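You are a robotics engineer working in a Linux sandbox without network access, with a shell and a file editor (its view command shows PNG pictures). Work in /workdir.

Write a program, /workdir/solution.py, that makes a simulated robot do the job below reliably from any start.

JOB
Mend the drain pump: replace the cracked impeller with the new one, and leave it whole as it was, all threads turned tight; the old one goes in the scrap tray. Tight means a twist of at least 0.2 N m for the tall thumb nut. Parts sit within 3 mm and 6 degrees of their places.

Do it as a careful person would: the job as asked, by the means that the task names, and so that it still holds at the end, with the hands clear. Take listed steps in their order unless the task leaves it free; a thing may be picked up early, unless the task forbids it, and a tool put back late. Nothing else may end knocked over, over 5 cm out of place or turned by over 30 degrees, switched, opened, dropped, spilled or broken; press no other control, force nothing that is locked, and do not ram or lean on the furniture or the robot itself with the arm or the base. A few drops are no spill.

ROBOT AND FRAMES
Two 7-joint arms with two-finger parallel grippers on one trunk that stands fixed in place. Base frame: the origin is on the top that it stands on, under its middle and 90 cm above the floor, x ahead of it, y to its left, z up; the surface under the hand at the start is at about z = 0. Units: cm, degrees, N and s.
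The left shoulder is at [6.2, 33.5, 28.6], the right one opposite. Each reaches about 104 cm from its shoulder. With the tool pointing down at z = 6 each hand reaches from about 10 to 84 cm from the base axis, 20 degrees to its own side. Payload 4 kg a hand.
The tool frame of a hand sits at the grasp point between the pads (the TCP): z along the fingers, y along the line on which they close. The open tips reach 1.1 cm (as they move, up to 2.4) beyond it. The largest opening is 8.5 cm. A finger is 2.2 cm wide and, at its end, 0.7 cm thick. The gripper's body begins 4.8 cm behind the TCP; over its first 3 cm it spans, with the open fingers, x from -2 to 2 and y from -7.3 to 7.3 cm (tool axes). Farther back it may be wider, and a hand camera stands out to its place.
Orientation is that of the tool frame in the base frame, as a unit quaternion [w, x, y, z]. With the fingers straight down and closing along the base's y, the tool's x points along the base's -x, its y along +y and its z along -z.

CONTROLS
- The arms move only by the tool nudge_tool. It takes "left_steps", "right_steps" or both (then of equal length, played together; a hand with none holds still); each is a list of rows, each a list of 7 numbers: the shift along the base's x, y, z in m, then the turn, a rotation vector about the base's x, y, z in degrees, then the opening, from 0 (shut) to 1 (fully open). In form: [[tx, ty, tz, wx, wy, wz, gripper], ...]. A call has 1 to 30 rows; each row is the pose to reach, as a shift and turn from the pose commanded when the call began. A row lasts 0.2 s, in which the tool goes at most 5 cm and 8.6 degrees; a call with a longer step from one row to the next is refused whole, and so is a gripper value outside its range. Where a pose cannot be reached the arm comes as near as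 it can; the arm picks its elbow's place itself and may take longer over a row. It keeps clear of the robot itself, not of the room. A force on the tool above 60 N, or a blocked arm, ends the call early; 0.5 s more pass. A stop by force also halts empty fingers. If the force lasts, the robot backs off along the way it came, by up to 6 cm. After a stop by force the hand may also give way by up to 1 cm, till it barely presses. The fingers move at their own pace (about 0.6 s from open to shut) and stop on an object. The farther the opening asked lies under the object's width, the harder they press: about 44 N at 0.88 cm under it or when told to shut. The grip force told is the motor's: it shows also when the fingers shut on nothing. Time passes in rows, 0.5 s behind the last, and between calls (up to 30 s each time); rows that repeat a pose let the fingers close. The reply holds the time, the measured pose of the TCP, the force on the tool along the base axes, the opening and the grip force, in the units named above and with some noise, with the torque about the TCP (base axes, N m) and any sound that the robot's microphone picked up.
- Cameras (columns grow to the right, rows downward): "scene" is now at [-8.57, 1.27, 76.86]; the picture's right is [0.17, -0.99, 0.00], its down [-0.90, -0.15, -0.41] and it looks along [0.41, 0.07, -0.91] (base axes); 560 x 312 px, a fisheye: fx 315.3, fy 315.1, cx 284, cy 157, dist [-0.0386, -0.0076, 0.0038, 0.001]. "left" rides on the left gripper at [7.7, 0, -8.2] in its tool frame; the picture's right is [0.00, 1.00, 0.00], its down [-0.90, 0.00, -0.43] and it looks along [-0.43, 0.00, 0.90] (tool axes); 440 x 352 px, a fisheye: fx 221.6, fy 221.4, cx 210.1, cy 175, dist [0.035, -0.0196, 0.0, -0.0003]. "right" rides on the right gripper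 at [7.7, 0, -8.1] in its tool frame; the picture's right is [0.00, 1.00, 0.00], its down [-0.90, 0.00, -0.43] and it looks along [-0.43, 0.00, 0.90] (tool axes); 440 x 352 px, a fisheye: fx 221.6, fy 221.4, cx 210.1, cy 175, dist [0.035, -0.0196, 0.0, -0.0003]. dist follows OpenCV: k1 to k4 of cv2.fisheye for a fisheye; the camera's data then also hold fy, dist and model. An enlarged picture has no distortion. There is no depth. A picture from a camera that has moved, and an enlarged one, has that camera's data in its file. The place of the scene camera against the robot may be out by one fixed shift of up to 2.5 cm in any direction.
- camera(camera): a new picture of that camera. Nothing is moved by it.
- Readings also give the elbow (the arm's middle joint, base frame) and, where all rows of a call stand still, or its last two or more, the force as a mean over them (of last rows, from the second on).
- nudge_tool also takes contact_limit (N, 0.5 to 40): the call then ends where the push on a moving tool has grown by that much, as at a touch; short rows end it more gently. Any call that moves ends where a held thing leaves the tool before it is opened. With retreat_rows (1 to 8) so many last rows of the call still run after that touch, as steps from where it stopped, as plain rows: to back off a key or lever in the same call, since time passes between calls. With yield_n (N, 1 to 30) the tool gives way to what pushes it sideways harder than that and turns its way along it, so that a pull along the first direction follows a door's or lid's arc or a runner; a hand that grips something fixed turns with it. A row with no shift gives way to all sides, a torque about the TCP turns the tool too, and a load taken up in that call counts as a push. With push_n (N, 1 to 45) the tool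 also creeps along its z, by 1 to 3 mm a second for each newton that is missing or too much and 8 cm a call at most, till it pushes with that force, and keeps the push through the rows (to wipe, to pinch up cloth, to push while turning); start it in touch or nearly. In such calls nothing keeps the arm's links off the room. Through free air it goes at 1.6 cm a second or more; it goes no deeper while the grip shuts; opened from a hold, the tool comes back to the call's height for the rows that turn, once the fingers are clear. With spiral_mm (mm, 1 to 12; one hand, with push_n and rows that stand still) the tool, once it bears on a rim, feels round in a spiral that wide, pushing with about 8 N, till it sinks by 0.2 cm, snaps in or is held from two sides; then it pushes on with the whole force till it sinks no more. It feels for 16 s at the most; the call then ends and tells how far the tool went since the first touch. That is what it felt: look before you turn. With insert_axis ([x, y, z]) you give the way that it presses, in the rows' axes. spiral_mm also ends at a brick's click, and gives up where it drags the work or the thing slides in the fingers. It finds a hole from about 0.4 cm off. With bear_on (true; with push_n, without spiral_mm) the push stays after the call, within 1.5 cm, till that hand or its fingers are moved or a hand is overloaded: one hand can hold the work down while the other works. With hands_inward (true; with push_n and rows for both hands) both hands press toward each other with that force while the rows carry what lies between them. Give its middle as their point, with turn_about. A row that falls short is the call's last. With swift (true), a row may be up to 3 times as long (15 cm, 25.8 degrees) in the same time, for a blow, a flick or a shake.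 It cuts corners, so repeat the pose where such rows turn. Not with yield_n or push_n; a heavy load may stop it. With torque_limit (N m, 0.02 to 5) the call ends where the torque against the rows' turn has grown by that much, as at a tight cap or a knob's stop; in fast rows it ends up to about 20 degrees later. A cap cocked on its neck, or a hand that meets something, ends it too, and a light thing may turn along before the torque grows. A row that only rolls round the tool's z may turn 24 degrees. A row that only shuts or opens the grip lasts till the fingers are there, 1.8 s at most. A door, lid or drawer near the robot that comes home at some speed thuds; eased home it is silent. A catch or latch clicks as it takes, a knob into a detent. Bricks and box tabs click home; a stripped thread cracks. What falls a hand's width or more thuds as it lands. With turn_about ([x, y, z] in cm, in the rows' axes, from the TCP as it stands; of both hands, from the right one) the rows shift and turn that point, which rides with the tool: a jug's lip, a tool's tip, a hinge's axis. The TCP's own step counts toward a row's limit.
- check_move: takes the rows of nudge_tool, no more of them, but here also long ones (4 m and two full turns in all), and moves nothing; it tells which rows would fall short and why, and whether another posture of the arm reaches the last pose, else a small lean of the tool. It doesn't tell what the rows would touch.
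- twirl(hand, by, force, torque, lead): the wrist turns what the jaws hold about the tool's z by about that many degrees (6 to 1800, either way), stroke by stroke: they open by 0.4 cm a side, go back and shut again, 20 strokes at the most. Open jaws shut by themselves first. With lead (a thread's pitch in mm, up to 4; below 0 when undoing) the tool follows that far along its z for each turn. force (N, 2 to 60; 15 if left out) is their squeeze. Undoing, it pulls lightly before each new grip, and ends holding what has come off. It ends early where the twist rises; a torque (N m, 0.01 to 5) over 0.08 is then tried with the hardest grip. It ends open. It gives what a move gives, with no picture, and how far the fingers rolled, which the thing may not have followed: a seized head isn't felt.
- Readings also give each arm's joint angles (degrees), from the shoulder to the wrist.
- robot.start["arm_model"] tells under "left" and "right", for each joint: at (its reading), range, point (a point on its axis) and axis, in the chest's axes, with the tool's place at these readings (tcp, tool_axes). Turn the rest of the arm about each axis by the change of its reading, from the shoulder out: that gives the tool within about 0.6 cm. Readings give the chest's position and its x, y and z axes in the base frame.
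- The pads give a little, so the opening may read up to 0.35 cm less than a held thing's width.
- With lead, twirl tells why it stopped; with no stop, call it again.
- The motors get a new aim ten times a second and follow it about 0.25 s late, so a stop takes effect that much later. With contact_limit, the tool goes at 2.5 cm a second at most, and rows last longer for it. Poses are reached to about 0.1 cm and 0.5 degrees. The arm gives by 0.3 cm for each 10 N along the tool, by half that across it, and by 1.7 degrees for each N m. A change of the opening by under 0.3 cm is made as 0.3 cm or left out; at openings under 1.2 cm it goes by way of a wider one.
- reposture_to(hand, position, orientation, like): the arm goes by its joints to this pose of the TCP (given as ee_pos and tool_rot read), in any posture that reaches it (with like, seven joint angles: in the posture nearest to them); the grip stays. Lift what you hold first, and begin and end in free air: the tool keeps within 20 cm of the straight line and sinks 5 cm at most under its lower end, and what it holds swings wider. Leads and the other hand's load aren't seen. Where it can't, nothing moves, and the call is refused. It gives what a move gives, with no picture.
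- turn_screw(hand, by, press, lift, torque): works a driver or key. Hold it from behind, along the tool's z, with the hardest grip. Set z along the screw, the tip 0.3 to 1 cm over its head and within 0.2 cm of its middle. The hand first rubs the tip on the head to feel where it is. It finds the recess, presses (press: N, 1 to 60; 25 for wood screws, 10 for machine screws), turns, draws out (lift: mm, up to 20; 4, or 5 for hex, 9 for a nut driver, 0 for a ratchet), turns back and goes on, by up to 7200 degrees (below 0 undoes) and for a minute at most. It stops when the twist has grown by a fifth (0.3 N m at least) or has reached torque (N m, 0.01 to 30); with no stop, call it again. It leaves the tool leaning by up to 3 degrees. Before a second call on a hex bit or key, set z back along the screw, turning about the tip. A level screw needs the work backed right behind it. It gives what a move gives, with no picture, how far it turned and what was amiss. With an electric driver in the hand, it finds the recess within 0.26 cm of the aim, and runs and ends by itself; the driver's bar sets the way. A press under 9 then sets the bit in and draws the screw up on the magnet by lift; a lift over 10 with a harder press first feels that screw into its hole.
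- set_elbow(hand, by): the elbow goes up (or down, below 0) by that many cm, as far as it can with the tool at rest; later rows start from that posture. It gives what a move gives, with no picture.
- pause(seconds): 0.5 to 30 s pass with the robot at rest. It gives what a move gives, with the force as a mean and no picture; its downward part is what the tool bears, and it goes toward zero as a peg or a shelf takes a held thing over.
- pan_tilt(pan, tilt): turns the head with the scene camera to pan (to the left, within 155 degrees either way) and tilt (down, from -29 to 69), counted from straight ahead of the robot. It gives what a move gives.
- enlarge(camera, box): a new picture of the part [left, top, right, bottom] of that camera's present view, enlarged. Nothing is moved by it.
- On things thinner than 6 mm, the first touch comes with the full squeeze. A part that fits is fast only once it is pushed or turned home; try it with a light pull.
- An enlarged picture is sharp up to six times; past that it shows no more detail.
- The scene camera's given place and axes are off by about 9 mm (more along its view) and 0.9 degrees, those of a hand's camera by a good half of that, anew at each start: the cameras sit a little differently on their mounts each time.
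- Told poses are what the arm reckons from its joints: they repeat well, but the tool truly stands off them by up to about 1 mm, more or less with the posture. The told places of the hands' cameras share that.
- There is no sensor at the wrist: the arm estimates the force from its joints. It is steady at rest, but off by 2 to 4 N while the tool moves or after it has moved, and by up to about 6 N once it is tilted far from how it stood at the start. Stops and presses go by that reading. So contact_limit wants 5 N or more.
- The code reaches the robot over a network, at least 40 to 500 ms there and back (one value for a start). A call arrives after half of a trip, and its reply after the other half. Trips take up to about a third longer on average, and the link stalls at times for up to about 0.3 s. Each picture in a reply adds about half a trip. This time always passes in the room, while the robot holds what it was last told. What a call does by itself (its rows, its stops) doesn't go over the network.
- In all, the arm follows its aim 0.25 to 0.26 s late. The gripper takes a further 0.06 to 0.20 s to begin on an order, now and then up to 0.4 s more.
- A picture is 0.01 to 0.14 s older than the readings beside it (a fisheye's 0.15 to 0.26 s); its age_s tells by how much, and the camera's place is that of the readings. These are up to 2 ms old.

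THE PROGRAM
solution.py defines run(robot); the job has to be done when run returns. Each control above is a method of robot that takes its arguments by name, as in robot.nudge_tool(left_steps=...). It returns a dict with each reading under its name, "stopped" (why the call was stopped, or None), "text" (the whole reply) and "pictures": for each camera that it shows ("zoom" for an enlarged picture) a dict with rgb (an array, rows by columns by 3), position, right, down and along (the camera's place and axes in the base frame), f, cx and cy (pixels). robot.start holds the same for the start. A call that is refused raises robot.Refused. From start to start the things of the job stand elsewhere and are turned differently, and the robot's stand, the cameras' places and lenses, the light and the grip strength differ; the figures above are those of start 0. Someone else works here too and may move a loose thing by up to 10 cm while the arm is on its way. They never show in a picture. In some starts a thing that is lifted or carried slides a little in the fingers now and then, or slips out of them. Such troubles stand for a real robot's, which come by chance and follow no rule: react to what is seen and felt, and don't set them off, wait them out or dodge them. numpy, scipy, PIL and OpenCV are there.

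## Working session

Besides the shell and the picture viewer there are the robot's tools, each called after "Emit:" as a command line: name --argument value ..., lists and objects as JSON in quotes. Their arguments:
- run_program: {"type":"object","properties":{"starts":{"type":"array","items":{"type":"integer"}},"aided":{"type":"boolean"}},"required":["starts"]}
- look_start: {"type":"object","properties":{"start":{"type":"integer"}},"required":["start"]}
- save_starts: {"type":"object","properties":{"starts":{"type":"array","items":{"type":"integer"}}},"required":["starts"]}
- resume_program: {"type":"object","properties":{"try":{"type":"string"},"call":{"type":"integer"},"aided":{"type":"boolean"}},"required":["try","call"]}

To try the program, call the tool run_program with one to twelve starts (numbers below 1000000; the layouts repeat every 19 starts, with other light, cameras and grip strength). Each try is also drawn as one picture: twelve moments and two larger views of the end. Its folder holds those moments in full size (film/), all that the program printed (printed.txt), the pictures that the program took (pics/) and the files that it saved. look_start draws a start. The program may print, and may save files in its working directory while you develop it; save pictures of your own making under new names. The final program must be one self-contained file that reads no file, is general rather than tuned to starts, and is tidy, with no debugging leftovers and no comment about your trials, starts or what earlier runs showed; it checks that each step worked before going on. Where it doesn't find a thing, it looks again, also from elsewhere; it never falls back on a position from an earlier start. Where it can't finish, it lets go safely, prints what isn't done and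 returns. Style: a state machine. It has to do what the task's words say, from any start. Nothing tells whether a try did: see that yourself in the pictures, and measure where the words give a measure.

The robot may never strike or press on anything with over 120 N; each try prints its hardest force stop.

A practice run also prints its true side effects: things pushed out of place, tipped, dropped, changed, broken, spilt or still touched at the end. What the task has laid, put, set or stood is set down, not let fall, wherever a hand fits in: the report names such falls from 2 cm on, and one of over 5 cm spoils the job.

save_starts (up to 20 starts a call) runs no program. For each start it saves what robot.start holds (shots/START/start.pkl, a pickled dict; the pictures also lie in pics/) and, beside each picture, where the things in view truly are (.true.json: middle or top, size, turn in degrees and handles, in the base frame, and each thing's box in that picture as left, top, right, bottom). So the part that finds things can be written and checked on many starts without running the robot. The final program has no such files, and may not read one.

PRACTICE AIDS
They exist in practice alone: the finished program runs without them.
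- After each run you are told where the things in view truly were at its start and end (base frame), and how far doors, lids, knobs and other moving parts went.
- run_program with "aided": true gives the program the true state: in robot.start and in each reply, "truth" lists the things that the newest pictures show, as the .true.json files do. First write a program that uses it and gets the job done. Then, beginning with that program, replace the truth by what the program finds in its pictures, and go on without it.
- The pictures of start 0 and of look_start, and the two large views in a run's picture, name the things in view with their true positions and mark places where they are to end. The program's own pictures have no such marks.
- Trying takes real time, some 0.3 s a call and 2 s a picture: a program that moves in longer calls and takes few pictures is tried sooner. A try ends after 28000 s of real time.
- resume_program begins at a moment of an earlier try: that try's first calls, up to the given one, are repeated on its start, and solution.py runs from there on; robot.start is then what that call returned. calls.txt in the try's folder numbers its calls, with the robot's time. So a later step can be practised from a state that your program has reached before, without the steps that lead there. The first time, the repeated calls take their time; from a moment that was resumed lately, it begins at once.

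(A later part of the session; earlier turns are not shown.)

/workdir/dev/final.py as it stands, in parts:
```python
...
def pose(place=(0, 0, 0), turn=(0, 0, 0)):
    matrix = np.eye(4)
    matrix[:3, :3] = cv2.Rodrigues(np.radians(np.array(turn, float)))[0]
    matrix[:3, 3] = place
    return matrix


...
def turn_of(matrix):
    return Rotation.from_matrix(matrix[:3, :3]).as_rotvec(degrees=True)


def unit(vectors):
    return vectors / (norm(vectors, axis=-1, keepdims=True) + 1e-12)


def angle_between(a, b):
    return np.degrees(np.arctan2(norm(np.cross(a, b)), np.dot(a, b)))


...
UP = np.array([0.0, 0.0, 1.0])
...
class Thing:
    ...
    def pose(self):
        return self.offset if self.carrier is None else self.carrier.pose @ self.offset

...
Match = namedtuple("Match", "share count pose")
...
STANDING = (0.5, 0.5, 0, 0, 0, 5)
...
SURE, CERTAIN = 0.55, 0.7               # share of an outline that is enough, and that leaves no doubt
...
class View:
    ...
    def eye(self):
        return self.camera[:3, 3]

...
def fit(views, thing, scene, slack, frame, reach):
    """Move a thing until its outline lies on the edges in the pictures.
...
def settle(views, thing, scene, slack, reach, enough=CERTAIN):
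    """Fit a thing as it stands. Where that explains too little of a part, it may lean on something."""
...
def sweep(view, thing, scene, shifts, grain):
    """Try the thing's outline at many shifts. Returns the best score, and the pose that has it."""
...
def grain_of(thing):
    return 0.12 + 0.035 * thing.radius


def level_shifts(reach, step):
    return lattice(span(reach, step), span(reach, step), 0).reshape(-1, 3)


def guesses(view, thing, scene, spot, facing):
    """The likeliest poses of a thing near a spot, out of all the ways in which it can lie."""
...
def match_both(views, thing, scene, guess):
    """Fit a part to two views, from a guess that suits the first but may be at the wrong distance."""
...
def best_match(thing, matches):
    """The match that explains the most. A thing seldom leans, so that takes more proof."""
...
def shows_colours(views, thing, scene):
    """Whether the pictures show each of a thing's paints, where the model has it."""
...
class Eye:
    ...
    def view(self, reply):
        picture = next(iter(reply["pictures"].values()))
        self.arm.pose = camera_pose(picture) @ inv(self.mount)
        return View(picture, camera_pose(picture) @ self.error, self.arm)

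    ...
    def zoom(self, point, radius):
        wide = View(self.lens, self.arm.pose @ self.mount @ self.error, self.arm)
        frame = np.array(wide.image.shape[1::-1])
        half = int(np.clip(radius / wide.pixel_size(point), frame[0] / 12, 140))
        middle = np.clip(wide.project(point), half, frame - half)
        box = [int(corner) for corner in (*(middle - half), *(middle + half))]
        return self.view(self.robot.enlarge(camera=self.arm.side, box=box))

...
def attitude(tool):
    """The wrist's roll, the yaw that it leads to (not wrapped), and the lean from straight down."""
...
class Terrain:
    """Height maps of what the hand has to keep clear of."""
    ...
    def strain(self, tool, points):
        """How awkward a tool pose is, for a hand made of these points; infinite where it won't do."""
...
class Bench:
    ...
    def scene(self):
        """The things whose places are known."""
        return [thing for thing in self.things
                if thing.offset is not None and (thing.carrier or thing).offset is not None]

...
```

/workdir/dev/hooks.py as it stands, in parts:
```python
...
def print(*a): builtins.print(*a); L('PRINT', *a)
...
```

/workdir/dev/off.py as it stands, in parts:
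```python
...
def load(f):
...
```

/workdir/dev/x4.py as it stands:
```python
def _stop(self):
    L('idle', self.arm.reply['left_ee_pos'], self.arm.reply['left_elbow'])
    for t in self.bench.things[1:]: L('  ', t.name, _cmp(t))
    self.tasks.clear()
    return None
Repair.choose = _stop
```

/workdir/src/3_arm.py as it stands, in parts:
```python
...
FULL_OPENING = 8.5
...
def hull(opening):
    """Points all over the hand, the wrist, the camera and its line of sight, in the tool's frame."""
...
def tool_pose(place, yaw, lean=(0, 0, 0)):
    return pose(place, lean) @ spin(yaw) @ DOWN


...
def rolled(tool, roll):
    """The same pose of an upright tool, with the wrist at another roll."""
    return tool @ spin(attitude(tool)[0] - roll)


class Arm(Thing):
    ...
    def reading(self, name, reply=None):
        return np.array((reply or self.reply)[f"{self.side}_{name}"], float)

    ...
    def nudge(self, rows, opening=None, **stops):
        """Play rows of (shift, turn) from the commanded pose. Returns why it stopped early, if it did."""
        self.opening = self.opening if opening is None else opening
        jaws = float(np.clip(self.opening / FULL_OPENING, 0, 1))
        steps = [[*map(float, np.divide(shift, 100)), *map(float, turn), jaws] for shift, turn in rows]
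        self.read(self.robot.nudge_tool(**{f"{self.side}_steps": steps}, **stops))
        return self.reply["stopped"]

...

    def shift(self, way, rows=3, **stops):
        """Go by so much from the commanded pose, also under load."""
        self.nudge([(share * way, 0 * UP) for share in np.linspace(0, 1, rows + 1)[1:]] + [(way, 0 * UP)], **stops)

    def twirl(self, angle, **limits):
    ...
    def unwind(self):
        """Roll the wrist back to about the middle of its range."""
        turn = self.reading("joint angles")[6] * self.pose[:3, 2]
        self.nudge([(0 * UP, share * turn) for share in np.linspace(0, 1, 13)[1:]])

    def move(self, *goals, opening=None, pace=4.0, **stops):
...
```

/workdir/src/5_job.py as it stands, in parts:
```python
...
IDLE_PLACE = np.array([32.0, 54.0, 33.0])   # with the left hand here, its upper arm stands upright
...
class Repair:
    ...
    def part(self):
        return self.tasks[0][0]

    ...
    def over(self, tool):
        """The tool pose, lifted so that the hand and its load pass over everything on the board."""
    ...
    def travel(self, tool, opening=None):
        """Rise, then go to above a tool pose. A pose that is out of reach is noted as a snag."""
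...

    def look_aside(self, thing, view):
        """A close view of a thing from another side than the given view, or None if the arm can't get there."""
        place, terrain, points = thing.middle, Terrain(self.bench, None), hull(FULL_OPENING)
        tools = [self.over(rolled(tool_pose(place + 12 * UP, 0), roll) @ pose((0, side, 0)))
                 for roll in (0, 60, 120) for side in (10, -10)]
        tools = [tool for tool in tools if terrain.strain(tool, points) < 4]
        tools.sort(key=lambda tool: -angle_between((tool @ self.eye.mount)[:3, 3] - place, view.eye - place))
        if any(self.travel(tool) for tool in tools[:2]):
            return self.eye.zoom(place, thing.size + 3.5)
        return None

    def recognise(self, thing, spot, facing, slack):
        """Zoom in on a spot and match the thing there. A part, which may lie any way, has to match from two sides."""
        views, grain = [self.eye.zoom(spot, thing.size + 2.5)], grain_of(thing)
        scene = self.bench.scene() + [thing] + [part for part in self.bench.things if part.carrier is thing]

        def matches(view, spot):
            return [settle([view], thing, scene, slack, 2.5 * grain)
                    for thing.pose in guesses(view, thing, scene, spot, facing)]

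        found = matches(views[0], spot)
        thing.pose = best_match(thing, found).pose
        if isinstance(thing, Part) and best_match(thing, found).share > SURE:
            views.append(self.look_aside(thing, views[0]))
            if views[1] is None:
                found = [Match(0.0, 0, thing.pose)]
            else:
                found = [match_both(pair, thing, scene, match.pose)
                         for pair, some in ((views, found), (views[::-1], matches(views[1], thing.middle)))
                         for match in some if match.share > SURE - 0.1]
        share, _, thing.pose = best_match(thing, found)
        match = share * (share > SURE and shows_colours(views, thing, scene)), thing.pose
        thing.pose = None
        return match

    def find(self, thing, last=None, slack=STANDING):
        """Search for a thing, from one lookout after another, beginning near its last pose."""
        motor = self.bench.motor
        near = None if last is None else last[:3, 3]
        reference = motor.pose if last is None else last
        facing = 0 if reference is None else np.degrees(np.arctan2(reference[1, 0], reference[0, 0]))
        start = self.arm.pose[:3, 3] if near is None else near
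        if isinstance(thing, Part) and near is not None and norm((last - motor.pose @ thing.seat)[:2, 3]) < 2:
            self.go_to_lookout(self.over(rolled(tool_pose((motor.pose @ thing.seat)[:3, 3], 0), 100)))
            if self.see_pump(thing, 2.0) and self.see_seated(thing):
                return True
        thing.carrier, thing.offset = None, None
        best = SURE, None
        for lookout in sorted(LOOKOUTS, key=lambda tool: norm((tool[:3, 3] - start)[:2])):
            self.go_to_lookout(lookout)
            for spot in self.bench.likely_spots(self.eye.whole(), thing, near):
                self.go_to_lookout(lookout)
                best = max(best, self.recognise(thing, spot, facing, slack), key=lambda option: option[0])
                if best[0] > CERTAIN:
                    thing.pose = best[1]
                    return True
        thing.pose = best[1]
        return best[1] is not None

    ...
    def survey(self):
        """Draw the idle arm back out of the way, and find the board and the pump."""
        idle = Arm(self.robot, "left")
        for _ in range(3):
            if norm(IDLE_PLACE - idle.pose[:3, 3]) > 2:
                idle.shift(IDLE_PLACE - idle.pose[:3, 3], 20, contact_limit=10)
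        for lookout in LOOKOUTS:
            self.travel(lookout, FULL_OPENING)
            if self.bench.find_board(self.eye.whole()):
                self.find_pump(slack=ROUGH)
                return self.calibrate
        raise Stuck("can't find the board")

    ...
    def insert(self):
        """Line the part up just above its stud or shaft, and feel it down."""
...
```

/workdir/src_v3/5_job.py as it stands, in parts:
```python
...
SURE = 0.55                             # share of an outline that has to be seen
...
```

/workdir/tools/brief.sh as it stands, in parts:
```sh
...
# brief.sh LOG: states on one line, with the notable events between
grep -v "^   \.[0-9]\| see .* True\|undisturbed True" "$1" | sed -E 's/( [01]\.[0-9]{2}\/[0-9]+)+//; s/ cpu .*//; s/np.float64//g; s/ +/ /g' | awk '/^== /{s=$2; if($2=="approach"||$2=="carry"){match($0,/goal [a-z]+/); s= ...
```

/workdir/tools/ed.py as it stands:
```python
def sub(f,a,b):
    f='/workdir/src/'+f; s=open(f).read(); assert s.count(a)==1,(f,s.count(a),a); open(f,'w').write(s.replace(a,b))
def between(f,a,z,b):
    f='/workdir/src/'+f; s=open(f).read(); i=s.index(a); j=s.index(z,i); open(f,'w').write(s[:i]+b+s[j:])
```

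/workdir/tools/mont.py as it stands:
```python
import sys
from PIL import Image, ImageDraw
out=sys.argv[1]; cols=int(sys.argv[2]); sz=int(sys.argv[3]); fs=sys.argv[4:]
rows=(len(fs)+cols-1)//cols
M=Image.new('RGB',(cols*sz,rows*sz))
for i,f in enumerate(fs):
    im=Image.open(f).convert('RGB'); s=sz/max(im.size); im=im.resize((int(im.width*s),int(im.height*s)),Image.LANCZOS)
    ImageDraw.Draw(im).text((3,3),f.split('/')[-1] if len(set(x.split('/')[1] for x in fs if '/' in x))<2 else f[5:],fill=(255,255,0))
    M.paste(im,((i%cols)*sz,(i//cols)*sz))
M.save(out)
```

```bash
cd /workdir; for s in 26 1 2 5 13 16 11; do echo "--- $s"; grep -v "^   \.[0-9]" runs/017_start$s/log.txt | sed -E 's/( [01]\.[0-9]{2}\/[0-9]+)+//; s/ cpu .*//; s/np.float64//g; s/ +/ /g' | grep "recognise\|idle\|error" | cut -c1-170; grep "^   \.[12] " runs/017_start$s/log.txt | grep contact | cut -c1-200; done; echo; grep -v "^   \.[0-9]" runs/017_start12/log.txt | sed -E 's/( [01]\.[0-9]{2}\/[0-9]+)+//; s/np.float64//g; s/ +/ /g' | cut -c1-170
```

```text
--- 26
 #3 recognise pump 0.89 at [28.98 11.31 5.82] yaw -0.0 tilt 0.0 | err [0.48 0.31 0.42] true yaw 0 tilt 0
 error [-0.14 -0.28 0.25] [ 0.57 -0.3 -0.25] ['0.88/416', '0.91/391', '0.88/386', '0.85/402'] at [28.42 11.06 5.4 ] yaw -0.2 tilt 0.0 | err [-0.08 0.06 0. ] true yaw 0 ti
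 #9 recognise scrap tray 0.88 at [23.71 30.07 2.3 ] yaw 0.5 tilt 0.0 | err [ 0.21 0.07 -0. ] true yaw 0 tilt 0
 #12 recognise new impeller 0.95 at [ 26.42 -19.98 1.8 ] yaw -0.3 tilt 0.0 | err [-0.08 0.02 0. ] true yaw 0 tilt 0
idle [32.0, 54.09, 33.02] [9.1, 33.61, 70.6]
   .1 t8 21r [-16.42  -1.33   3.2 ] [0. 0. 0.] g8.5 {'contact_limit': 10} -> p[31.99, 54.06, 33.02] F[0.8, -0.7, -0.6] Tz-0.14 w8.52 J7 -137 J3 44
--- 1
 #4 recognise pump 0.96 at [28.08 11.53 5.09] yaw -0.2 tilt 0.0 | err [-0.42 0.53 -0.31] true yaw 0 tilt 0
 error [-0.65 0.44 -0.11] [-0.33 0.16 0.06] ['0.87/423', '0.95/388', '0.93/399', '0.87/387'] at [28.42 10.9 5.4 ] yaw -0.2 tilt 0.0 | err [-0.08 -0.1 0. ] true yaw 0 tilt
 #10 recognise scrap tray 0.81 at [23.58 29.87 2.3 ] yaw -0.3 tilt 0.0 | err [ 0.08 -0.13 -0. ] true yaw 0 tilt 0
 #13 recognise new impeller 0.95 at [ 26.4 -20.12 1.8 ] yaw -0.3 tilt 0.0 | err [-0.1 -0.12 0. ] true yaw 0 tilt 0
idle [31.96, 54.02, 32.99] [8.7, 33.91, 70.58]
   .1 t7 21r [-14.22  -5.41   3.9 ] [0. 0. 0.] g8.5 {'contact_limit': 10} -> p[31.97, 53.99, 32.99] F[-0.5, 0.2, 1.4] Tz-0.05 w8.51 J7 -138 J3 36
--- 2
 #3 recognise pump 0.92 at [28.43 10.98 5.73] yaw 0.3 tilt 0.0 | err [-0.07 -0.02 0.33] true yaw 0 tilt 0
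 error [-0.04 -0.19 0.37] [-0.3 0.15 0.13] ['0.97/420', '0.96/383', '0.90/378', '0.92/395'] at [28.61 11.02 5.4 ] yaw 0.3 tilt 0.0 | err [ 0.11 0.02 -0. ] true yaw 0 tilt
 #9 recognise scrap tray 0.81 at [23.63 30.05 2.3 ] yaw 0.8 tilt 0.0 | err [0.13 0.05 0. ] true yaw 0 tilt 0
 #12 recognise new impeller 0.73 at [ 26.54 -20.01 1.8 ] yaw 0.3 tilt 0.0 | err [ 0.04 -0.01 0. ] true yaw 0 tilt 0
idle [31.97, 54.05, 32.97] [8.29, 34.4, 70.61]
   .1 t7 21r [-13.37  -6.2    4.58] [0. 0. 0.] g8.5 {'contact_limit': 10} -> p[31.96, 54.04, 32.98] F[0.3, -1.6, 1.0] Tz0.1 w8.52 J7 -139 J3 23
--- 5
 #3 recognise pump 0.88 at [27.87 10.7 5.42] yaw -0.2 tilt 0.0 | err [-0.63 -0.3 0.02] true yaw 0 tilt 0
 error [0.45 0.39 0.37] [-0.4 0. 0.3] ['0.89/416', '0.94/382', '0.87/410', '0.85/403'] at [28.54 11.04 5.4 ] yaw -0.6 tilt 0.0 | err [0.04 0.04 0. ] true yaw 0 tilt 0
 #9 recognise scrap tray 0.95 at [24.15 30. 2.3 ] yaw -0.3 tilt 0.0 | err [ 0.65 0. -0. ] true yaw 0 tilt 0
 #12 recognise new impeller 0.82 at [ 26.53 -19.95 1.85] yaw -61.2 tilt 1.1 | err [0.03 0.05 0.05] true yaw 0 tilt 0
idle [31.95, 54.02, 33.0] [2.21, 62.39, 58.49]
   .1 t8 21r [-8.1  17.31  0.37] [0. 0. 0.] g8.5 {'contact_limit': 10} -> p[31.96, 54.01, 33.0] F[1.4, 0.5, 0.3] Tz-0.06 w8.52 J7 165 J3 66
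--- 13
 #3 recognise pump 0.86 at [29.24 10.73 4.64] yaw -0.4 tilt 0.0 | err [ 0.74 -0.27 -0.76] true yaw 0 tilt 0
 error [ 0.04 -0.6 -0.92] [-0.81 0.24 0.3 ] ['0.79/489', '0.88/450', '0.78/457', '0.79/465'] at [28.67 10.98 5.4 ] yaw -0.4 tilt 0.0 | err [ 0.17 -0.02 -0. ] true yaw 0 t
 #9 recognise scrap tray 0.91 at [23.93 30. 2.3 ] yaw 0.1 tilt 0.0 | err [0.43 0. 0. ] true yaw 0 tilt 0
 #12 recognise new impeller 0.95 at [ 26.54 -20.04 1.79] yaw -120.5 tilt 0.5 | err [ 0.04 -0.04 -0.01] true yaw 0 tilt 0
idle [31.98, 54.02, 33.02] [8.69, 33.9, 70.6]
   .1 t6 21r [-12.71  -1.15   3.19] [0. 0. 0.] g8.5 {'contact_limit': 10} -> p[31.97, 54.01, 33.02] F[3.2, -0.7, 1.0] Tz-0.11 w8.52 J7 -138 J3 37
--- 16
 #3 recognise pump 0.9 at [33.84 10.31 4.95] yaw 0.2 tilt 0.0 | err [ 0.34 -0.69 -0.45] true yaw 0 tilt 0
 error [ 0.42 -0.37 -0.62] [-0.42 0.15 0.04] ['0.93/411', '0.93/386', '0.85/387', '0.85/402'] at [33.5 10.94 5.4 ] yaw 0.1 tilt 0.0 | err [-0. -0.06 -0. ] true yaw 0 tilt
 #9 recognise scrap tray 0.97 at [28.82 29.86 2.3 ] yaw 0.3 tilt 0.0 | err [ 0.32 -0.14 -0. ] true yaw 0 tilt 0
 #12 recognise new impeller 0.94 at [ 31.69 -20.14 2.06] yaw 120.5 tilt 0.5 | err [ 0.19 -0.14 0.26] true yaw 0 tilt 0
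idle [31.99, 54.02, 33.0] [8.6, 34.1, 70.59]
   .1 t7 21r [-11.52   8.98  -4.25] [0. 0. 0.] g8.5 {'contact_limit': 10} -> p[31.98, 54.02, 33.0] F[1.4, 1.8, 0.4] Tz0.2 w8.53 J7 -138 J3 31
--- 11
 #3 recognise pump 0.93 at [28.09 10.67 5.95] yaw -0.2 tilt 0.0 | err [-0.41 -0.33 0.55] true yaw 0 tilt 0
 error [ 0.41 -0.02 0.61] [-0.31 -0.23 -0.49] ['0.92/421', '0.93/382', '0.85/396', '0.87/402'] at [28.44 10.84 5.4 ] yaw 0.1 tilt 0.0 | err [-0.06 -0.16 -0. ] true yaw 0 
 #9 recognise scrap tray 0.97 at [23.66 29.82 2.3 ] yaw 0.6 tilt 0.0 | err [ 0.16 -0.18 -0. ] true yaw 0 tilt 0
 #12 recognise new impeller 0.93 at [ 26.52 -20.18 2.05] yaw 60.3 tilt 0.4 | err [ 0.02 -0.18 0.25] true yaw 0 tilt 0
idle [31.99, 53.96, 33.02] [9.6, 32.79, 70.5]
   .1 t8 21r [-13.04  10.39  -0.42] [0. 0. 0.] g8.5 {'contact_limit': 10} -> p[31.98, 53.96, 33.01] F[1.0, -0.7, 0.7] Tz-0.03 w8.52 J7 -135 J3 60

== survey [thumb nut 1 set aside] goal None tries 0 t 0 call 0
 #3 recognise pump 0.83 at [33.66 11.33 4.38] yaw 0.1 tilt 0.0 | err [ 0.16 0.33 -1.02] true yaw 0 tilt 0 cpu 6.4
== calibrate [thumb nut 1 set aside] goal None tries 0 t 10 call 5
 error [-0.21 0.18 -0.89] [-0.35 0.11 -0.22] ['0.87/481', '0.96/457', '0.92/462', '0.88/466'] at [33.57 11.08 5.4 ] yaw 0.3 tilt 0.0 | err [0.07 0.08 0. ] true yaw 0 tilt
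== review [thumb nut 1 set aside] goal None tries 0 t 30 call 13
 #9 recognise scrap tray 0.96 at [28.71 30.15 2.3 ] yaw 0.7 tilt 0.0 | err [ 0.21 0.15 -0. ] true yaw 0 tilt 0 cpu 1.8
 #12 recognise new impeller 0.55 at [ 32.18 -21.09 0.61] yaw -119.3 tilt 0.7 | err [ 0.68 -1.09 -1.19] true yaw 0 tilt 0 cpu 17.3
 #14 recognise new impeller 0.0 at [49.61 8.12 5.28] yaw -173.9 tilt 96.7 | err [18.11 28.12 3.48] true yaw 0 tilt 0 cpu 14.2
 #15 recognise new impeller 0.0 at [ 47.57 -30.91 2.2 ] yaw 80.1 tilt 104.0 | err [ 16.07 -10.91 0.4 ] true yaw 0 tilt 0 cpu 6.5
 #18 recognise new impeller 0.64 at [ 31.97 -20.17 2.78] yaw 60.2 tilt 0.3 | err [ 0.47 -0.17 0.98] true yaw 0 tilt 0 cpu 18.1
 #19 recognise new impeller 0.0 at [53.46 6.62 1.87] yaw -164.1 tilt 99.7 | err [21.96 26.62 0.07] true yaw 0 tilt 0 cpu 6.7
 #20 recognise new impeller 0.0 at [44.5 55.51 2.42] yaw 98.0 tilt 55.0 | err [13. 75.51 0.62] true yaw 0 tilt 0 cpu 6.0
 #23 recognise new impeller 0.6 at [ 31.85 -19.81 1.8 ] yaw 0.3 tilt 0.0 | err [0.35 0.19 0. ] true yaw 0 tilt 0 cpu 20.3
 #24 recognise new impeller 0.0 at [49.89 6.19 2.2 ] yaw -5.1 tilt 104.0 | err [18.39 26.19 0.4 ] true yaw 0 tilt 0 cpu 7.2
 #25 recognise new impeller 0.0 at [53.4 -4.39 0.46] yaw 179.6 tilt 95.8 | err [21.9 15.61 -1.34] true yaw 0 tilt 0 cpu 5.8
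 #28 recognise new impeller 0.68 at [ 31.54 -19.89 1.75] yaw -119.5 tilt 0.5 | err [ 0.04 0.11 -0.05] true yaw 0 tilt 0 cpu 18.0
 #29 recognise new impeller 0.0 at [ 50.64 -17.52 2.11] yaw 3.1 tilt 107.7 | err [19.14 2.48 0.31] true yaw 0 tilt 0 cpu 5.6
 #30 recognise new impeller 0.0 at [ 18.48 -21.53 2.2 ] yaw 62.0 tilt 104.0 | err [-13.02 -1.53 0.4 ] true yaw 0 tilt 0 cpu 6.0
 #33 recognise new impeller 0.63 at [ 31.46 -20.11 1.8 ] yaw 0.4 tilt 0.0 | err [-0.04 -0.11 -0. ] true yaw 0 tilt 0 cpu 17.7
 #35 recognise new impeller 0.0 at [50.8 4.52 1.75] yaw -17.9 tilt 55.0 | err [19.3 24.52 -0.05] true yaw 0 tilt 0 cpu 12.1
 #36 recognise new impeller 0.0 at [51.62 -5.17 2.2 ] yaw 174.2 tilt 104.0 | err [20.12 14.83 0.4 ] true yaw 0 tilt 0 cpu 5.7
 #39 recognise new impeller 0.0 at [ 33.1 -20.99 -1.17] yaw 0.4 tilt 0.0 | err [ 1.6 -0.99 -2.97] true yaw 0 tilt 0 cpu 17.9
 #41 recognise new impeller 0.0 at [ 51.32 -18.7 2.89] yaw -101.2 tilt 104.0 | err [19.82 1.3 1.09] true yaw 0 tilt 0 cpu 16.4
 #42 recognise new impeller 0.0 at [51.94 -3.02 2.2 ] yaw 115.5 tilt 104.0 | err [20.44 16.98 0.4 ] true yaw 0 tilt 0 cpu 7.5
 #45 recognise new impeller 0.69 at [ 31.66 -19.97 1.72] yaw 60.5 tilt 0.5 | err [ 0.16 0.03 -0.08] true yaw 0 tilt 0 cpu 20.4
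 #46 recognise new impeller 0.0 at [ 51.66 -18.78 2.35] yaw -21.3 tilt 87.4 | err [20.16 1.22 0.55] true yaw 0 tilt 0 cpu 5.4
 #48 recognise new impeller 0.0 at [ 50.94 -31.41 6.4 ] yaw -119.7 tilt 104.0 | err [ 19.44 -11.41 4.6 ] true yaw 0 tilt 0 cpu 13.6
 #51 recognise new impeller 0.7 at [ 31.58 -19.88 2.03] yaw -59.5 tilt 1.0 | err [0.08 0.12 0.23] true yaw 0 tilt 0 cpu 19.4
 #52 recognise new impeller 0.0 at [50.5 -8.46 2.42] yaw -22.7 tilt 55.0 | err [19. 11.54 0.62] true yaw 0 tilt 0 cpu 5.9
 #53 recognise new impeller 0.0 at [ 49.78 -18.92 2.42] yaw 0.3 tilt 55.0 | err [18.28 1.08 0.62] true yaw 0 tilt 0 cpu 6.5
 #56 recognise new impeller 0.81 at [ 31.51 -19.97 1.97] yaw -179.0 tilt 1.2 | err [0.01 0.03 0.17] true yaw 0 tilt 0 cpu 19.0
 #57 see pump True at [33.73 11.2 5.4 ] yaw 0.2 tilt 0.0 | err [0.23 0.2 0. ] true yaw 0 tilt 0 cpu 0.4
idle [32.0, 54.04, 33.02] [2.2, 62.51, 58.3]
 pump at [33.73 11.2 5.4 ] yaw 0.2 tilt 0.0 | err [0.23 0.2 0. ] true yaw 0 tilt 0
 scrap tray at [28.71 30.15 2.3 ] yaw 0.7 tilt 0.0 | err [ 0.21 0.15 -0. ] true yaw 0 tilt 0
 thumb nut 1 at [39.13 11.22 9.9 ] yaw 0.2 tilt 0.0 | err [0.23 0.22 0. ] true yaw 0 tilt 0
 thumb nut 2 at [31.42 16.08 9.9 ] yaw 115.2 tilt 0.0 | err [0.22 0.18 0. ] true yaw 0 tilt 0
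 thumb nut 3 at [31.47 6.29 9.9 ] yaw -114.8 tilt 0.0 | err [0.27 0.19 0. ] true yaw 0 tilt 0
 housing at [33.73 11.2 10.4 ] yaw 0.2 tilt 0.0 | err [0.13 0.2 0. ] true yaw 0 tilt 0
 shaft cap at [33.73 11.2 9.85] yaw 0.2 tilt 0.0 | err [ 0.23 0.2 -0.05] true yaw 0 tilt 0
 cracked impeller at [33.73 11.2 8.2 ] yaw 0.2 tilt 0.0 | err [0.23 0.2 0. ] true yaw 0 tilt 0
 new impeller at [ 31.51 -19.97 1.97] yaw -179.0 tilt 1.2 | err [0.01 0.03 0.17] true yaw 0 tilt 0
END 460.7 cpu 315.414207737
```

```bash
cd /workdir && ls runs/017_start12 | head -40 | tr '\n' ' '; python3 tools/mont.py v/m1.png 3 420 runs/017_start12/o010_whole.jpg runs/017_start12/o012_*.jpg runs/017_start12/o018_*.jpg runs/017_start12/o023_*.jpg runs/017_start12/o028_*.jpg runs/017_start12/o056_*.jpg; grep "recognise new" runs/017_start12/log.txt | head -1 | cut -c1-900; python3 - <<'E'
import pickle
for s in (5,12,0,6):
    d=pickle.load(open(f'shots/{s}/start.pkl','rb')); print(s,d['left_joint angles'])
print([ (j['range']) for j in d['arm_model']['left']['joints']] if 'joints' in d['arm_model']['left'] else d['arm_model']['left'])
E
```

```text
calls.txt film film.png log.txt o001_whole.jpg o002_whole.jpg o003_recognise_pump.jpg o008_whole.jpg o009_recognise_scraptray.jpg o010_whole.jpg o012_recognise_newimpeller.jpg o014_recognise_newimpeller.jpg o015_recognise_newimpeller.jpg o016_whole.jpg o018_recognise_newimpeller.jpg o019_recognise_newimpeller.jpg o020_recognise_newimpeller.jpg o021_whole.jpg o023_recognise_newimpeller.jpg o024_recognise_newimpeller.jpg o025_recognise_newimpeller.jpg o026_whole.jpg o028_recognise_newimpeller.jpg o029_recognise_newimpeller.jpg o030_recognise_newimpeller.jpg o031_whole.jpg o033_recognise_newimpeller.jpg o035_recognise_newimpeller.jpg o036_recognise_newimpeller.jpg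 o037_whole.jpg o039_recognise_newimpeller.jpg o041_recognise_newimpeller.jpg o042_recognise_newimpeller.jpg o043_whole.jpg o045_recognise_newimpeller.jpg o046_recognise_newimpeller.jpg o048_recognise_newimpeller.jpg o049_whole.jpg o051_recognise_newimpeller.jpg o052_recognise_newimpeller.jpg   #12 recognise new impeller 0.55 0.91/525 0.60/674 0.88/423 0.87/424 0.50/484 0.55/432 0.51/439 0.47/631 0.87/430 0.88/424 0.91/525 0.53/490 0.87/429 0.87/427 0.47/486 0.87/431 0.87/430 0.95/684 0.44/855 0.96/688 0.96/688 0.43/794 0.95/687 0.95/689 0.42/520 0.96/684 0.96/686 0.39/557 0.95/685 0.95/690 0.40/514 0.95/684 0.96/688 0.39/630 0.96/685 0.96/687 0.55/880 0.57/870 0.57/867 0.57/862 0.57/864 0.57/861 0.43/1133 0.44/1131 0.47/1152 0.57/863 0.57/865 0.57/866 0.55/880 0.56/870 0.57/866 0.55/885 0.57/872 0.57/867 0.57/851 0.57/864 0.56/863 0.00/0 0.00/0 0.00/0 0.00/0 0.00/0 0.00/0 0.00/0 0.00/0 0.00/0 0.65/798 0.68/826 0.68/824 0.00/0 0.00/0 0.00/0 0.00/0 0.00/0 0.00/0 0.00/0 0.00/0 0.00/0 at [ 32.18 -21.09   0.61] yaw -119.3 tilt 0.7 | err [ 0.68 -1.09 -1.19] true yaw 0 tilt 0 cpu 17.3
5 [107.9, -33.2, 78.4, 99.4, 32.6, 88.4, 147.4]
12 [112.4, -32.3, 80.9, 95.8, 31.9, 89.9, 146.9]
0 [18.2, 16.8, 47.2, 98.0, -13.0, 70.9, -147.9]
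6 [-19.4, 1.0, 7.6, 93.9, -0.2, 85.1, -152.9]
{'at': [-19.44, 1.03, 7.58, 93.89, -0.18, 85.07, -152.9], 'range': [[-175.0, 175.0], [-126.0, 126.0], [-175.0, 175.0], [2.0, 145.0], [-175.0, 175.0], [-117.0, 117.0], [-175.0, 175.0]], 'point': [[6.0, 33.0, -12.83], [5.82, 33.51, 0.0], [5.96, 34.23, 21.04], [6.61, 33.79, 42.07], [25.4, 42.66, 40.29], [34.81, 47.44, 39.38], [34.83, 47.42, 22.64]], 'axis': [[0.0, 0.0, -1.0], [-0.3328, 0.943, 0.0], [0.0169, 0.006, 0.9998], [-0.4543, 0.8908, 0.0024], [0.8875, 0.4528, -0.0855], [-0.4545, 0.8907, -0.0008], [0.0007, -0.0006, -1.0]], 'slides': [False, False, False, False, False, False, False], 'tcp': [34.83, 47.41, 8.43], 'tool_axes': [[-1.0, 0.0012, -0.0007], [0.0012, 1.0, -0.0006], [0.0007, -0.0006, -1.0]]}
```

View /workdir/v/m1.png

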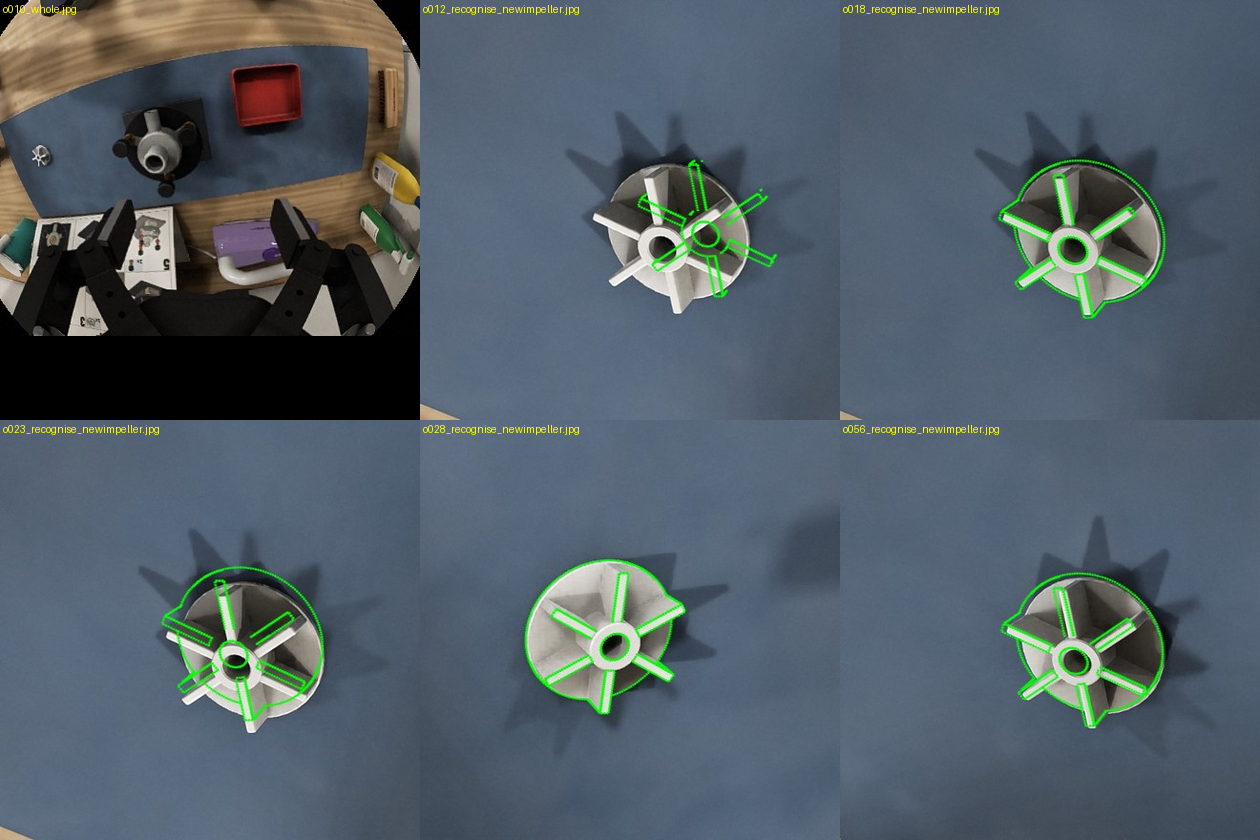

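```bash
cd /workdir && cat dev/off.py; cat dev/t6.py | head -40
```

```text
# offline helpers: rebuild a Repair from a stored picture
from final import *
import final, pickle,time,sys,glob,re
np.set_printoptions(precision=2,suppress=True,linewidth=170)
class R: pass
_st=pickle.load(open('/workdir/shots/0/start.pkl','rb'))
def load(f):
    p=pickle.load(open(f,'rb')); rob=R(); rob.start=_st
    rep=Repair(rob); b=rep.bench; arm=rep.arm
    arm.pose=p['tool']; arm.width=p['width']
    arm.solids=[Block(VAGUE,*(np.sort(bl,axis=0)+[[-0.1],[0.1]])) for bl in hand_blocks(arm.width)]
    names={t.name:t for t in b.things}; names['hand']=arm
    for n,(c,o) in p['state'].items():
        names[n].carrier=None if c is None else names[c]; names[n].offset=o
        if c=='hand': arm.load=names[n]
    if p['board'] is not None: b.board.solids=[Block(BLUE,*p['board'])]
    v=View(p['picture'],p['camera'],arm); rep.eye.zoom=lambda *a: v; rep.eye.whole=lambda: v
    return rep,v,p,names
def overlay(view,things,scene,out):
    im=view.picture['rgb'][:,:,::-1].copy()
    for th in things:
        for u,v in view.project(outline(view,th,scene).points): cv2.circle(im,(int(u*16),int(v*16)),10,(0,255,0),-1,cv2.LINE_AA,4)
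    cv2.imwrite(out,im)
FITS=[]
_fit=final.fit
def _f2(*a):
    r=_fit(*a); FITS.append('%.2f/%d'%r); return r
final.fit=_f2
def yaw(t): return round(np.degrees(np.arctan2(t.pose[1,0],t.pose[0,0])),1)
from off import *
from multiprocessing import Pool
R='/workdir/runs/014_start17/'
def job(a):
    n,name,old,at=a
    try: rep,v,p,N=load(R+f'p{n-1:03d}.pkl'); _,v2,p2,_=load(R+f'p{n:03d}.pkl')
    except Exception as e: return f'{n} skip'
    if v.picture.get('model')=='fisheye': return None
    if norm((p['tool']-p2['tool'])[:3,3])<3: return None
    th=N[name]; th.carrier=None; th.offset=None; t0=time.time()
    rep.look_aside=lambda *a: v2
    q=v.picture; hh,ww=q['rgb'].shape[:2]; ray=v.camera[:3,:3]@[(ww/2-q['cx'])/q['f'],(hh/2-q['cy'])/q['f'],1]; spot=v.eye+ray*(BOARD_TOP+th.height/2-v.eye[2])/ray[2]
    sh,P=rep.recognise(th,spot,0,STANDING); th.pose=P
    return f'{n} {name} old {old} new {sh:.2f} at {th.middle} tilt {tilt_of(P):.0f} (old {at})'
J=[]
for l in open(R+'log.txt'):
    m=re.match(r'\s+#(\d+) recognise (thumb nut \d|shaft cap|housing|new impeller|cracked impeller) ([\d.]+) .* at (\[.*?\]).*(\| err.*) cpu',l)
    if m and float(m[3])>0.55: J.append((int(m[1]),m[2],m[3],m[4]+m[5]))
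for r in Pool(2).imap(job,J):
    if r: print(r,flush=True)
```

```bash
cd /workdir && cat > dev/t11.py <<'E'
from off import *
R='/workdir/runs/017_start12/'
for n in (9,11,12,17,18,22,23,27,28,32,33,38,39,44,45,50,51,55,56):
    rep,v,p,N=load(R+f'p{n:03d}.pkl')
    if v.picture.get('model')=='fisheye': continue
    th=N['new impeller'] if n!=9 else N['scrap tray']
    th.carrier=None; th.pose=pose((31.5,-20,0.9) if n!=9 else (28.5,30,0.9)); P0=th.pose
    sc=rep.bench.scene()
    th.pose=sweep(v,th,sc,level_shifts(1.5,0.1),0.2)[1]
    s=fit([v],th,sc,STANDING,pose(th.middle),0.3)
    d=(th.pose-P0)[:3,3]; ray=unit(th.middle-v.eye)
    q=v.picture
    print(n,'%.2f'%s[0],'err',d,'dist %.0f'%norm(th.middle-v.eye),'ray in tool',ray@p['tool'][:3,:3],'err in tool',d@p['tool'][:3,:3],'tool',p['tool'][:3,3], 'yaw %.0f'%attitude(p['tool'])[1])
E
cd dev && python3 t11.py
```

```text
9 0.97 err [ 0.22  0.15 -0.  ] dist 39 ray in tool [-0.09  0.3   0.95] err in tool [-0.19  0.18  0.  ] tool [30.98 17.86 29.94] yaw -10
11 0.91 err [ 0.41  0.18 -0.  ] dist 55 ray in tool [-0.28 -0.68  0.68] err in tool [-0.37  0.25  0.  ] tool [30.98 17.86 29.95] yaw -10
12 0.95 err [ 0.04 -0.21 -0.  ] dist 28 ray in tool [-0.3  -0.35  0.89] err in tool [-0.06  0.21 -0.  ] tool [ 36.5  -28.61  17.32] yaw -152
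17 0.94 err [ 0.42  0.21 -0.  ] dist 60 ray in tool [-0.37 -0.68  0.63] err in tool [-0.37  0.28 -0.  ] tool [25.04 23.   29.97] yaw -10
18 0.96 err [-0.03  0.02 -0.  ] dist 28 ray in tool [-0.3  -0.35  0.89] err in tool [-0.02 -0.03 -0.  ] tool [ 36.55 -28.51  17.33] yaw -152
22 0.95 err [ 0.35  0.19 -0.  ] dist 51 ray in tool [-0.41 -0.55  0.73] err in tool [-0.31  0.24  0.  ] tool [23.96  9.99 30.  ] yaw -10
23 0.95 err [-0.07 -0.04 -0.  ] dist 28 ray in tool [-0.3  -0.35  0.89] err in tool [-0.08  0.    0.  ] tool [ 36.47 -28.54  17.27] yaw -152
27 0.96 err [ 0.35  0.08 -0.  ] dist 46 ray in tool [-0.07 -0.58  0.81] err in tool [-0.33  0.13 -0.  ] tool [41.08  6.01 29.99] yaw -10
28 0.98 err [ 0.   0.1 -0. ] dist 28 ray in tool [-0.28  0.36  0.89] err in tool [0.05 0.08 0.  ] tool [ 26.45 -28.38  17.28] yaw -32
32 0.96 err [ 0.27  0.16 -0.  ] dist 44 ray in tool [-0.26 -0.48  0.84] err in tool [-0.24  0.2   0.  ] tool [31.99  1.96 29.92] yaw -10
33 0.96 err [-0.04 -0.12 -0.  ] dist 28 ray in tool [-0.3  -0.35  0.89] err in tool [-0.09  0.08  0.  ] tool [ 36.35 -28.57  17.3 ] yaw -152
38 0.98 err [ 0.2   0.22 -0.  ] dist 44 ray in tool [-0.46 -0.26  0.85] err in tool [-0.16  0.25 -0.  ] tool [21.99 -6.02 29.94] yaw -10
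39 0.96 err [-0.11 -0.03 -0.  ] dist 28 ray in tool [-0.3  -0.35  0.89] err in tool [-0.12 -0.03 -0.  ] tool [ 36.36 -28.52  17.36] yaw -151
44 0.99 err [ 0.17  0.03 -0.  ] dist 38 ray in tool [ 0.   -0.2   0.98] err in tool [-0.16  0.06 -0.  ] tool [ 41.   -14.02  29.99] yaw -10
45 0.98 err [-0.02  0.13 -0.  ] dist 28 ray in tool [-0.28  0.36  0.89] err in tool [0.08 0.1  0.  ] tool [ 26.36 -28.34  17.26] yaw -32
50 0.98 err [ 0.13  0.1  -0.  ] dist 38 ray in tool [-0.21 -0.1   0.97] err in tool [-0.11  0.12  0.  ] tool [ 32.07 -16.05  30.03] yaw -10
51 0.96 err [-0.09 -0.04 -0.  ] dist 28 ray in tool [-0.3  -0.35  0.89] err in tool [-0.1  -0.01  0.  ] tool [ 36.27 -28.6   17.27] yaw -152
55 0.97 err [ 0.02  0.1  -0.  ] dist 39 ray in tool [-0.2   0.26  0.94] err in tool [-0.01  0.11 -0.  ] tool [ 30.   -29.98  30.05] yaw -10
56 0.96 err [ 0.04 -0.12 -0.  ] dist 28 ray in tool [-0.3  -0.36  0.89] err in tool [-0.12  0.04  0.  ] tool [ 41.47 -20.22  17.25] yaw -92
```

```bash
cd /workdir && rm -rf src_v5 && cp -r src src_v5 && python3 - <<'E'
import sys; sys.path.insert(0,'tools')
from ed import *
sub('3_arm.py','''    def shift(self, way, rows=3, **stops):
        """Go by so much from the commanded pose, also under load."""
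        self.nudge([(share * way, 0 * UP) for share in np.linspace(0, 1, rows + 1)[1:]] + [(way, 0 * UP)], **stops)
''','''    def shift(self, way, rows=3, turn=0 * UP, **stops):
        """Go and turn by so much from the commanded pose, also under load."""
        self.nudge([(share * way, share * turn) for share in [*np.linspace(0, 1, rows + 1)[1:], 1]], **stops)
''')
sub('3_arm.py','''        turn = self.reading("joint angles")[6] * self.pose[:3, 2]
        self.nudge([(0 * UP, share * turn) for share in np.linspace(0, 1, 13)[1:]])
''','''        self.shift(0 * UP, 12, self.reading("joint angles")[6] * self.pose[:3, 2])
''')
sub('5_job.py','''        for _ in range(3):
            if norm(IDLE_PLACE - idle.pose[:3, 3]) > 2:
                idle.shift(IDLE_PLACE - idle.pose[:3, 3], 20, contact_limit=10)
''','''        aside = tool_pose(IDLE_PLACE, 90 * (idle.reading("joint angles")[6] > 0))    # keeps the wrist off its stop
        for _ in range(3):
            if norm((aside - idle.pose)[:3, 3]) > 2:
                idle.shift((aside - idle.pose)[:3, 3], 20, turn_of(aside @ inv(idle.pose)), contact_limit=10)
''')
between('5_job.py','    def look_aside(self','    def find(self','''    def look_aside(self, thing, view):
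        """A close view of a thing from another side than the given view, or None if the arm can't get there."""
        place, terrain, points = thing.middle, Terrain(self.bench, None), hull(FULL_OPENING)

        def parallax(tool):
            return angle_between((tool @ self.eye.mount)[:3, 3] - place, view.eye - place)

        tools = [self.over(rolled(tool_pose(place + 12 * UP, 0), roll) @ pose((0, side, 0)))
                 for roll in (0, 60, 120) for side in (10, -10)]
        tools = [tool for tool in tools if parallax(tool) > 15 and terrain.strain(tool, points) < 4]
        if any(self.travel(tool) for tool in sorted(tools, key=parallax, reverse=True)[:2]):
            return self.eye.zoom(place, thing.size + 3.5)
        return None

    def recognise(self, thing, spot, facing, slack):
        """Zoom in on a spot and match the thing there.

        A part, which may lie any way, has to match from two sides: from close by where the arm gets there.
        """
        views, grain = [self.eye.zoom(spot, thing.size + 2.5)], grain_of(thing)
        scene = self.bench.scene() + [thing] + [part for part in self.bench.things if part.carrier is thing]

        def matches(view, spot):
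            return [settle([view], thing, scene, slack, 2.5 * grain)
                    for thing.pose in guesses(view, thing, scene, spot, facing)]

        latest = matches(views[0], spot)
        best = Match(0.0, 0, latest[0].pose) if isinstance(thing, Part) else best_match(thing, latest)
        while isinstance(thing, Part) and len(views) < 3 and best_match(thing, latest).share > SURE:
            thing.pose = best_match(thing, latest).pose
            old, new = views[-1], self.look_aside(thing, views[-1])
            if new is None:
                break
            views.append(new)
            earlier, latest = latest, matches(new, thing.middle)
            found = [match_both(pair, thing, scene, match.pose)
                     for pair, some in (([old, new], earlier), ([new, old], latest))
                     for match in some if match.share > SURE - 0.1]
            best = max(best_match(thing, found), best, key=lambda match: min(match.share, CERTAIN))
        thing.pose = best.pose
        share = best.share * (best.share > SURE and shows_colours(views, thing, scene))
        thing.pose = None
        return share, best.pose

''')
E
cat tools/ed.py; sed -n '/def look_aside/,/def find(/p' src/5_job.py | head -70; tools/mk.sh dev/x4.py
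```

```text
def sub(f,a,b):
    f='/workdir/src/'+f; s=open(f).read(); assert s.count(a)==1,(f,s.count(a),a); open(f,'w').write(s.replace(a,b))
def between(f,a,z,b):
    f='/workdir/src/'+f; s=open(f).read(); i=s.index(a); j=s.index(z,i); open(f,'w').write(s[:i]+b+s[j:])
    def look_aside(self, thing, view):
        """A close view of a thing from another side than the given view, or None if the arm can't get there."""
        place, terrain, points = thing.middle, Terrain(self.bench, None), hull(FULL_OPENING)

        def parallax(tool):
            return angle_between((tool @ self.eye.mount)[:3, 3] - place, view.eye - place)

        tools = [self.over(rolled(tool_pose(place + 12 * UP, 0), roll) @ pose((0, side, 0)))
                 for roll in (0, 60, 120) for side in (10, -10)]
        tools = [tool for tool in tools if parallax(tool) > 15 and terrain.strain(tool, points) < 4]
        if any(self.travel(tool) for tool in sorted(tools, key=parallax, reverse=True)[:2]):
            return self.eye.zoom(place, thing.size + 3.5)
        return None

    def recognise(self, thing, spot, facing, slack):
        """Zoom in on a spot and match the thing there.

        A part, which may lie any way, has to match from two sides: from close by where the arm gets there.
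        """
        views, grain = [self.eye.zoom(spot, thing.size + 2.5)], grain_of(thing)
        scene = self.bench.scene() + [thing] + [part for part in self.bench.things if part.carrier is thing]

        def matches(view, spot):
            return [settle([view], thing, scene, slack, 2.5 * grain)
                    for thing.pose in guesses(view, thing, scene, spot, facing)]

        latest = matches(views[0], spot)
        best = Match(0.0, 0, latest[0].pose) if isinstance(thing, Part) else best_match(thing, latest)
        while isinstance(thing, Part) and len(views) < 3 and best_match(thing, latest).share > SURE:
            thing.pose = best_match(thing, latest).pose
            old, new = views[-1], self.look_aside(thing, views[-1])
            if new is None:
                break
            views.append(new)
            earlier, latest = latest, matches(new, thing.middle)
            found = [match_both(pair, thing, scene, match.pose)
                     for pair, some in (([old, new], earlier), ([new, old], latest))
                     for match in some if match.share > SURE - 0.1]
            best = max(best_match(thing, found), best, key=lambda match: min(match.share, CERTAIN))
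        thing.pose = best.pose
        share = best.share * (best.share > SURE and shows_colours(views, thing, scene))
        thing.pose = None
        return share, best.pose

    def find(self, thing, last=None, slack=STANDING):
1493 dev/final.py
```

Emit:
save_starts --starts '[30,31,32,33,34,35,36,37,38,39,40,41,42,43,44,45,46,47,48,49]'

```text
shots/30: start.pkl, pics/000_scene.true.json, pics/000_right.true.json, pics/000_left.true.json
shots/31: start.pkl, pics/000_scene.true.json, pics/000_right.true.json, pics/000_left.true.json
shots/32: start.pkl, pics/000_scene.true.json, pics/000_right.true.json, pics/000_left.true.json
shots/33: start.pkl, pics/000_scene.true.json, pics/000_right.true.json, pics/000_left.true.json
shots/34: start.pkl, pics/000_scene.true.json, pics/000_right.true.json, pics/000_left.true.json
shots/35: start.pkl, pics/000_scene.true.json, pics/000_right.true.json, pics/000_left.true.json
shots/36: start.pkl, pics/000_scene.true.json, pics/000_right.true.json, pics/000_left.true.json
shots/37: start.pkl, pics/000_scene.true.json, pics/000_right.true.json, pics/000_left.true.json
shots/38: start.pkl, pics/000_scene.true.json, pics/000_right.true.json, pics/000_left.true.json
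shots/39: start.pkl, pics/000_scene.true.json, pics/000_right.true.json, pics/000_left.true.json
shots/40: start.pkl, pics/000_scene.true.json, pics/000_right.true.json, pics/000_left.true.json
shots/41: start.pkl, pics/000_scene.true.json, pics/000_right.true.json, pics/000_left.true.json
shots/42: start.pkl, pics/000_scene.true.json, pics/000_right.true.json, pics/000_left.true.json
shots/43: start.pkl, pics/000_scene.true.json, pics/000_right.true.json, pics/000_left.true.json
shots/44: start.pkl, pics/000_scene.true.json, pics/000_right.true.json, pics/000_left.true.json
shots/45: start.pkl, pics/000_scene.true.json, pics/000_right.true.json, pics/000_left.true.json
shots/46: start.pkl, pics/000_scene.true.json, pics/000_right.true.json, pics/000_left.true.json
shots/47: start.pkl, pics/000_scene.true.json, pics/000_right.true.json, pics/000_left.true.json
shots/48: start.pkl, pics/000_scene.true.json, pics/000_right.true.json, pics/000_left.true.json
shots/49: start.pkl, pics/000_scene.true.json, pics/000_right.true.json, pics/000_left.true.json
```

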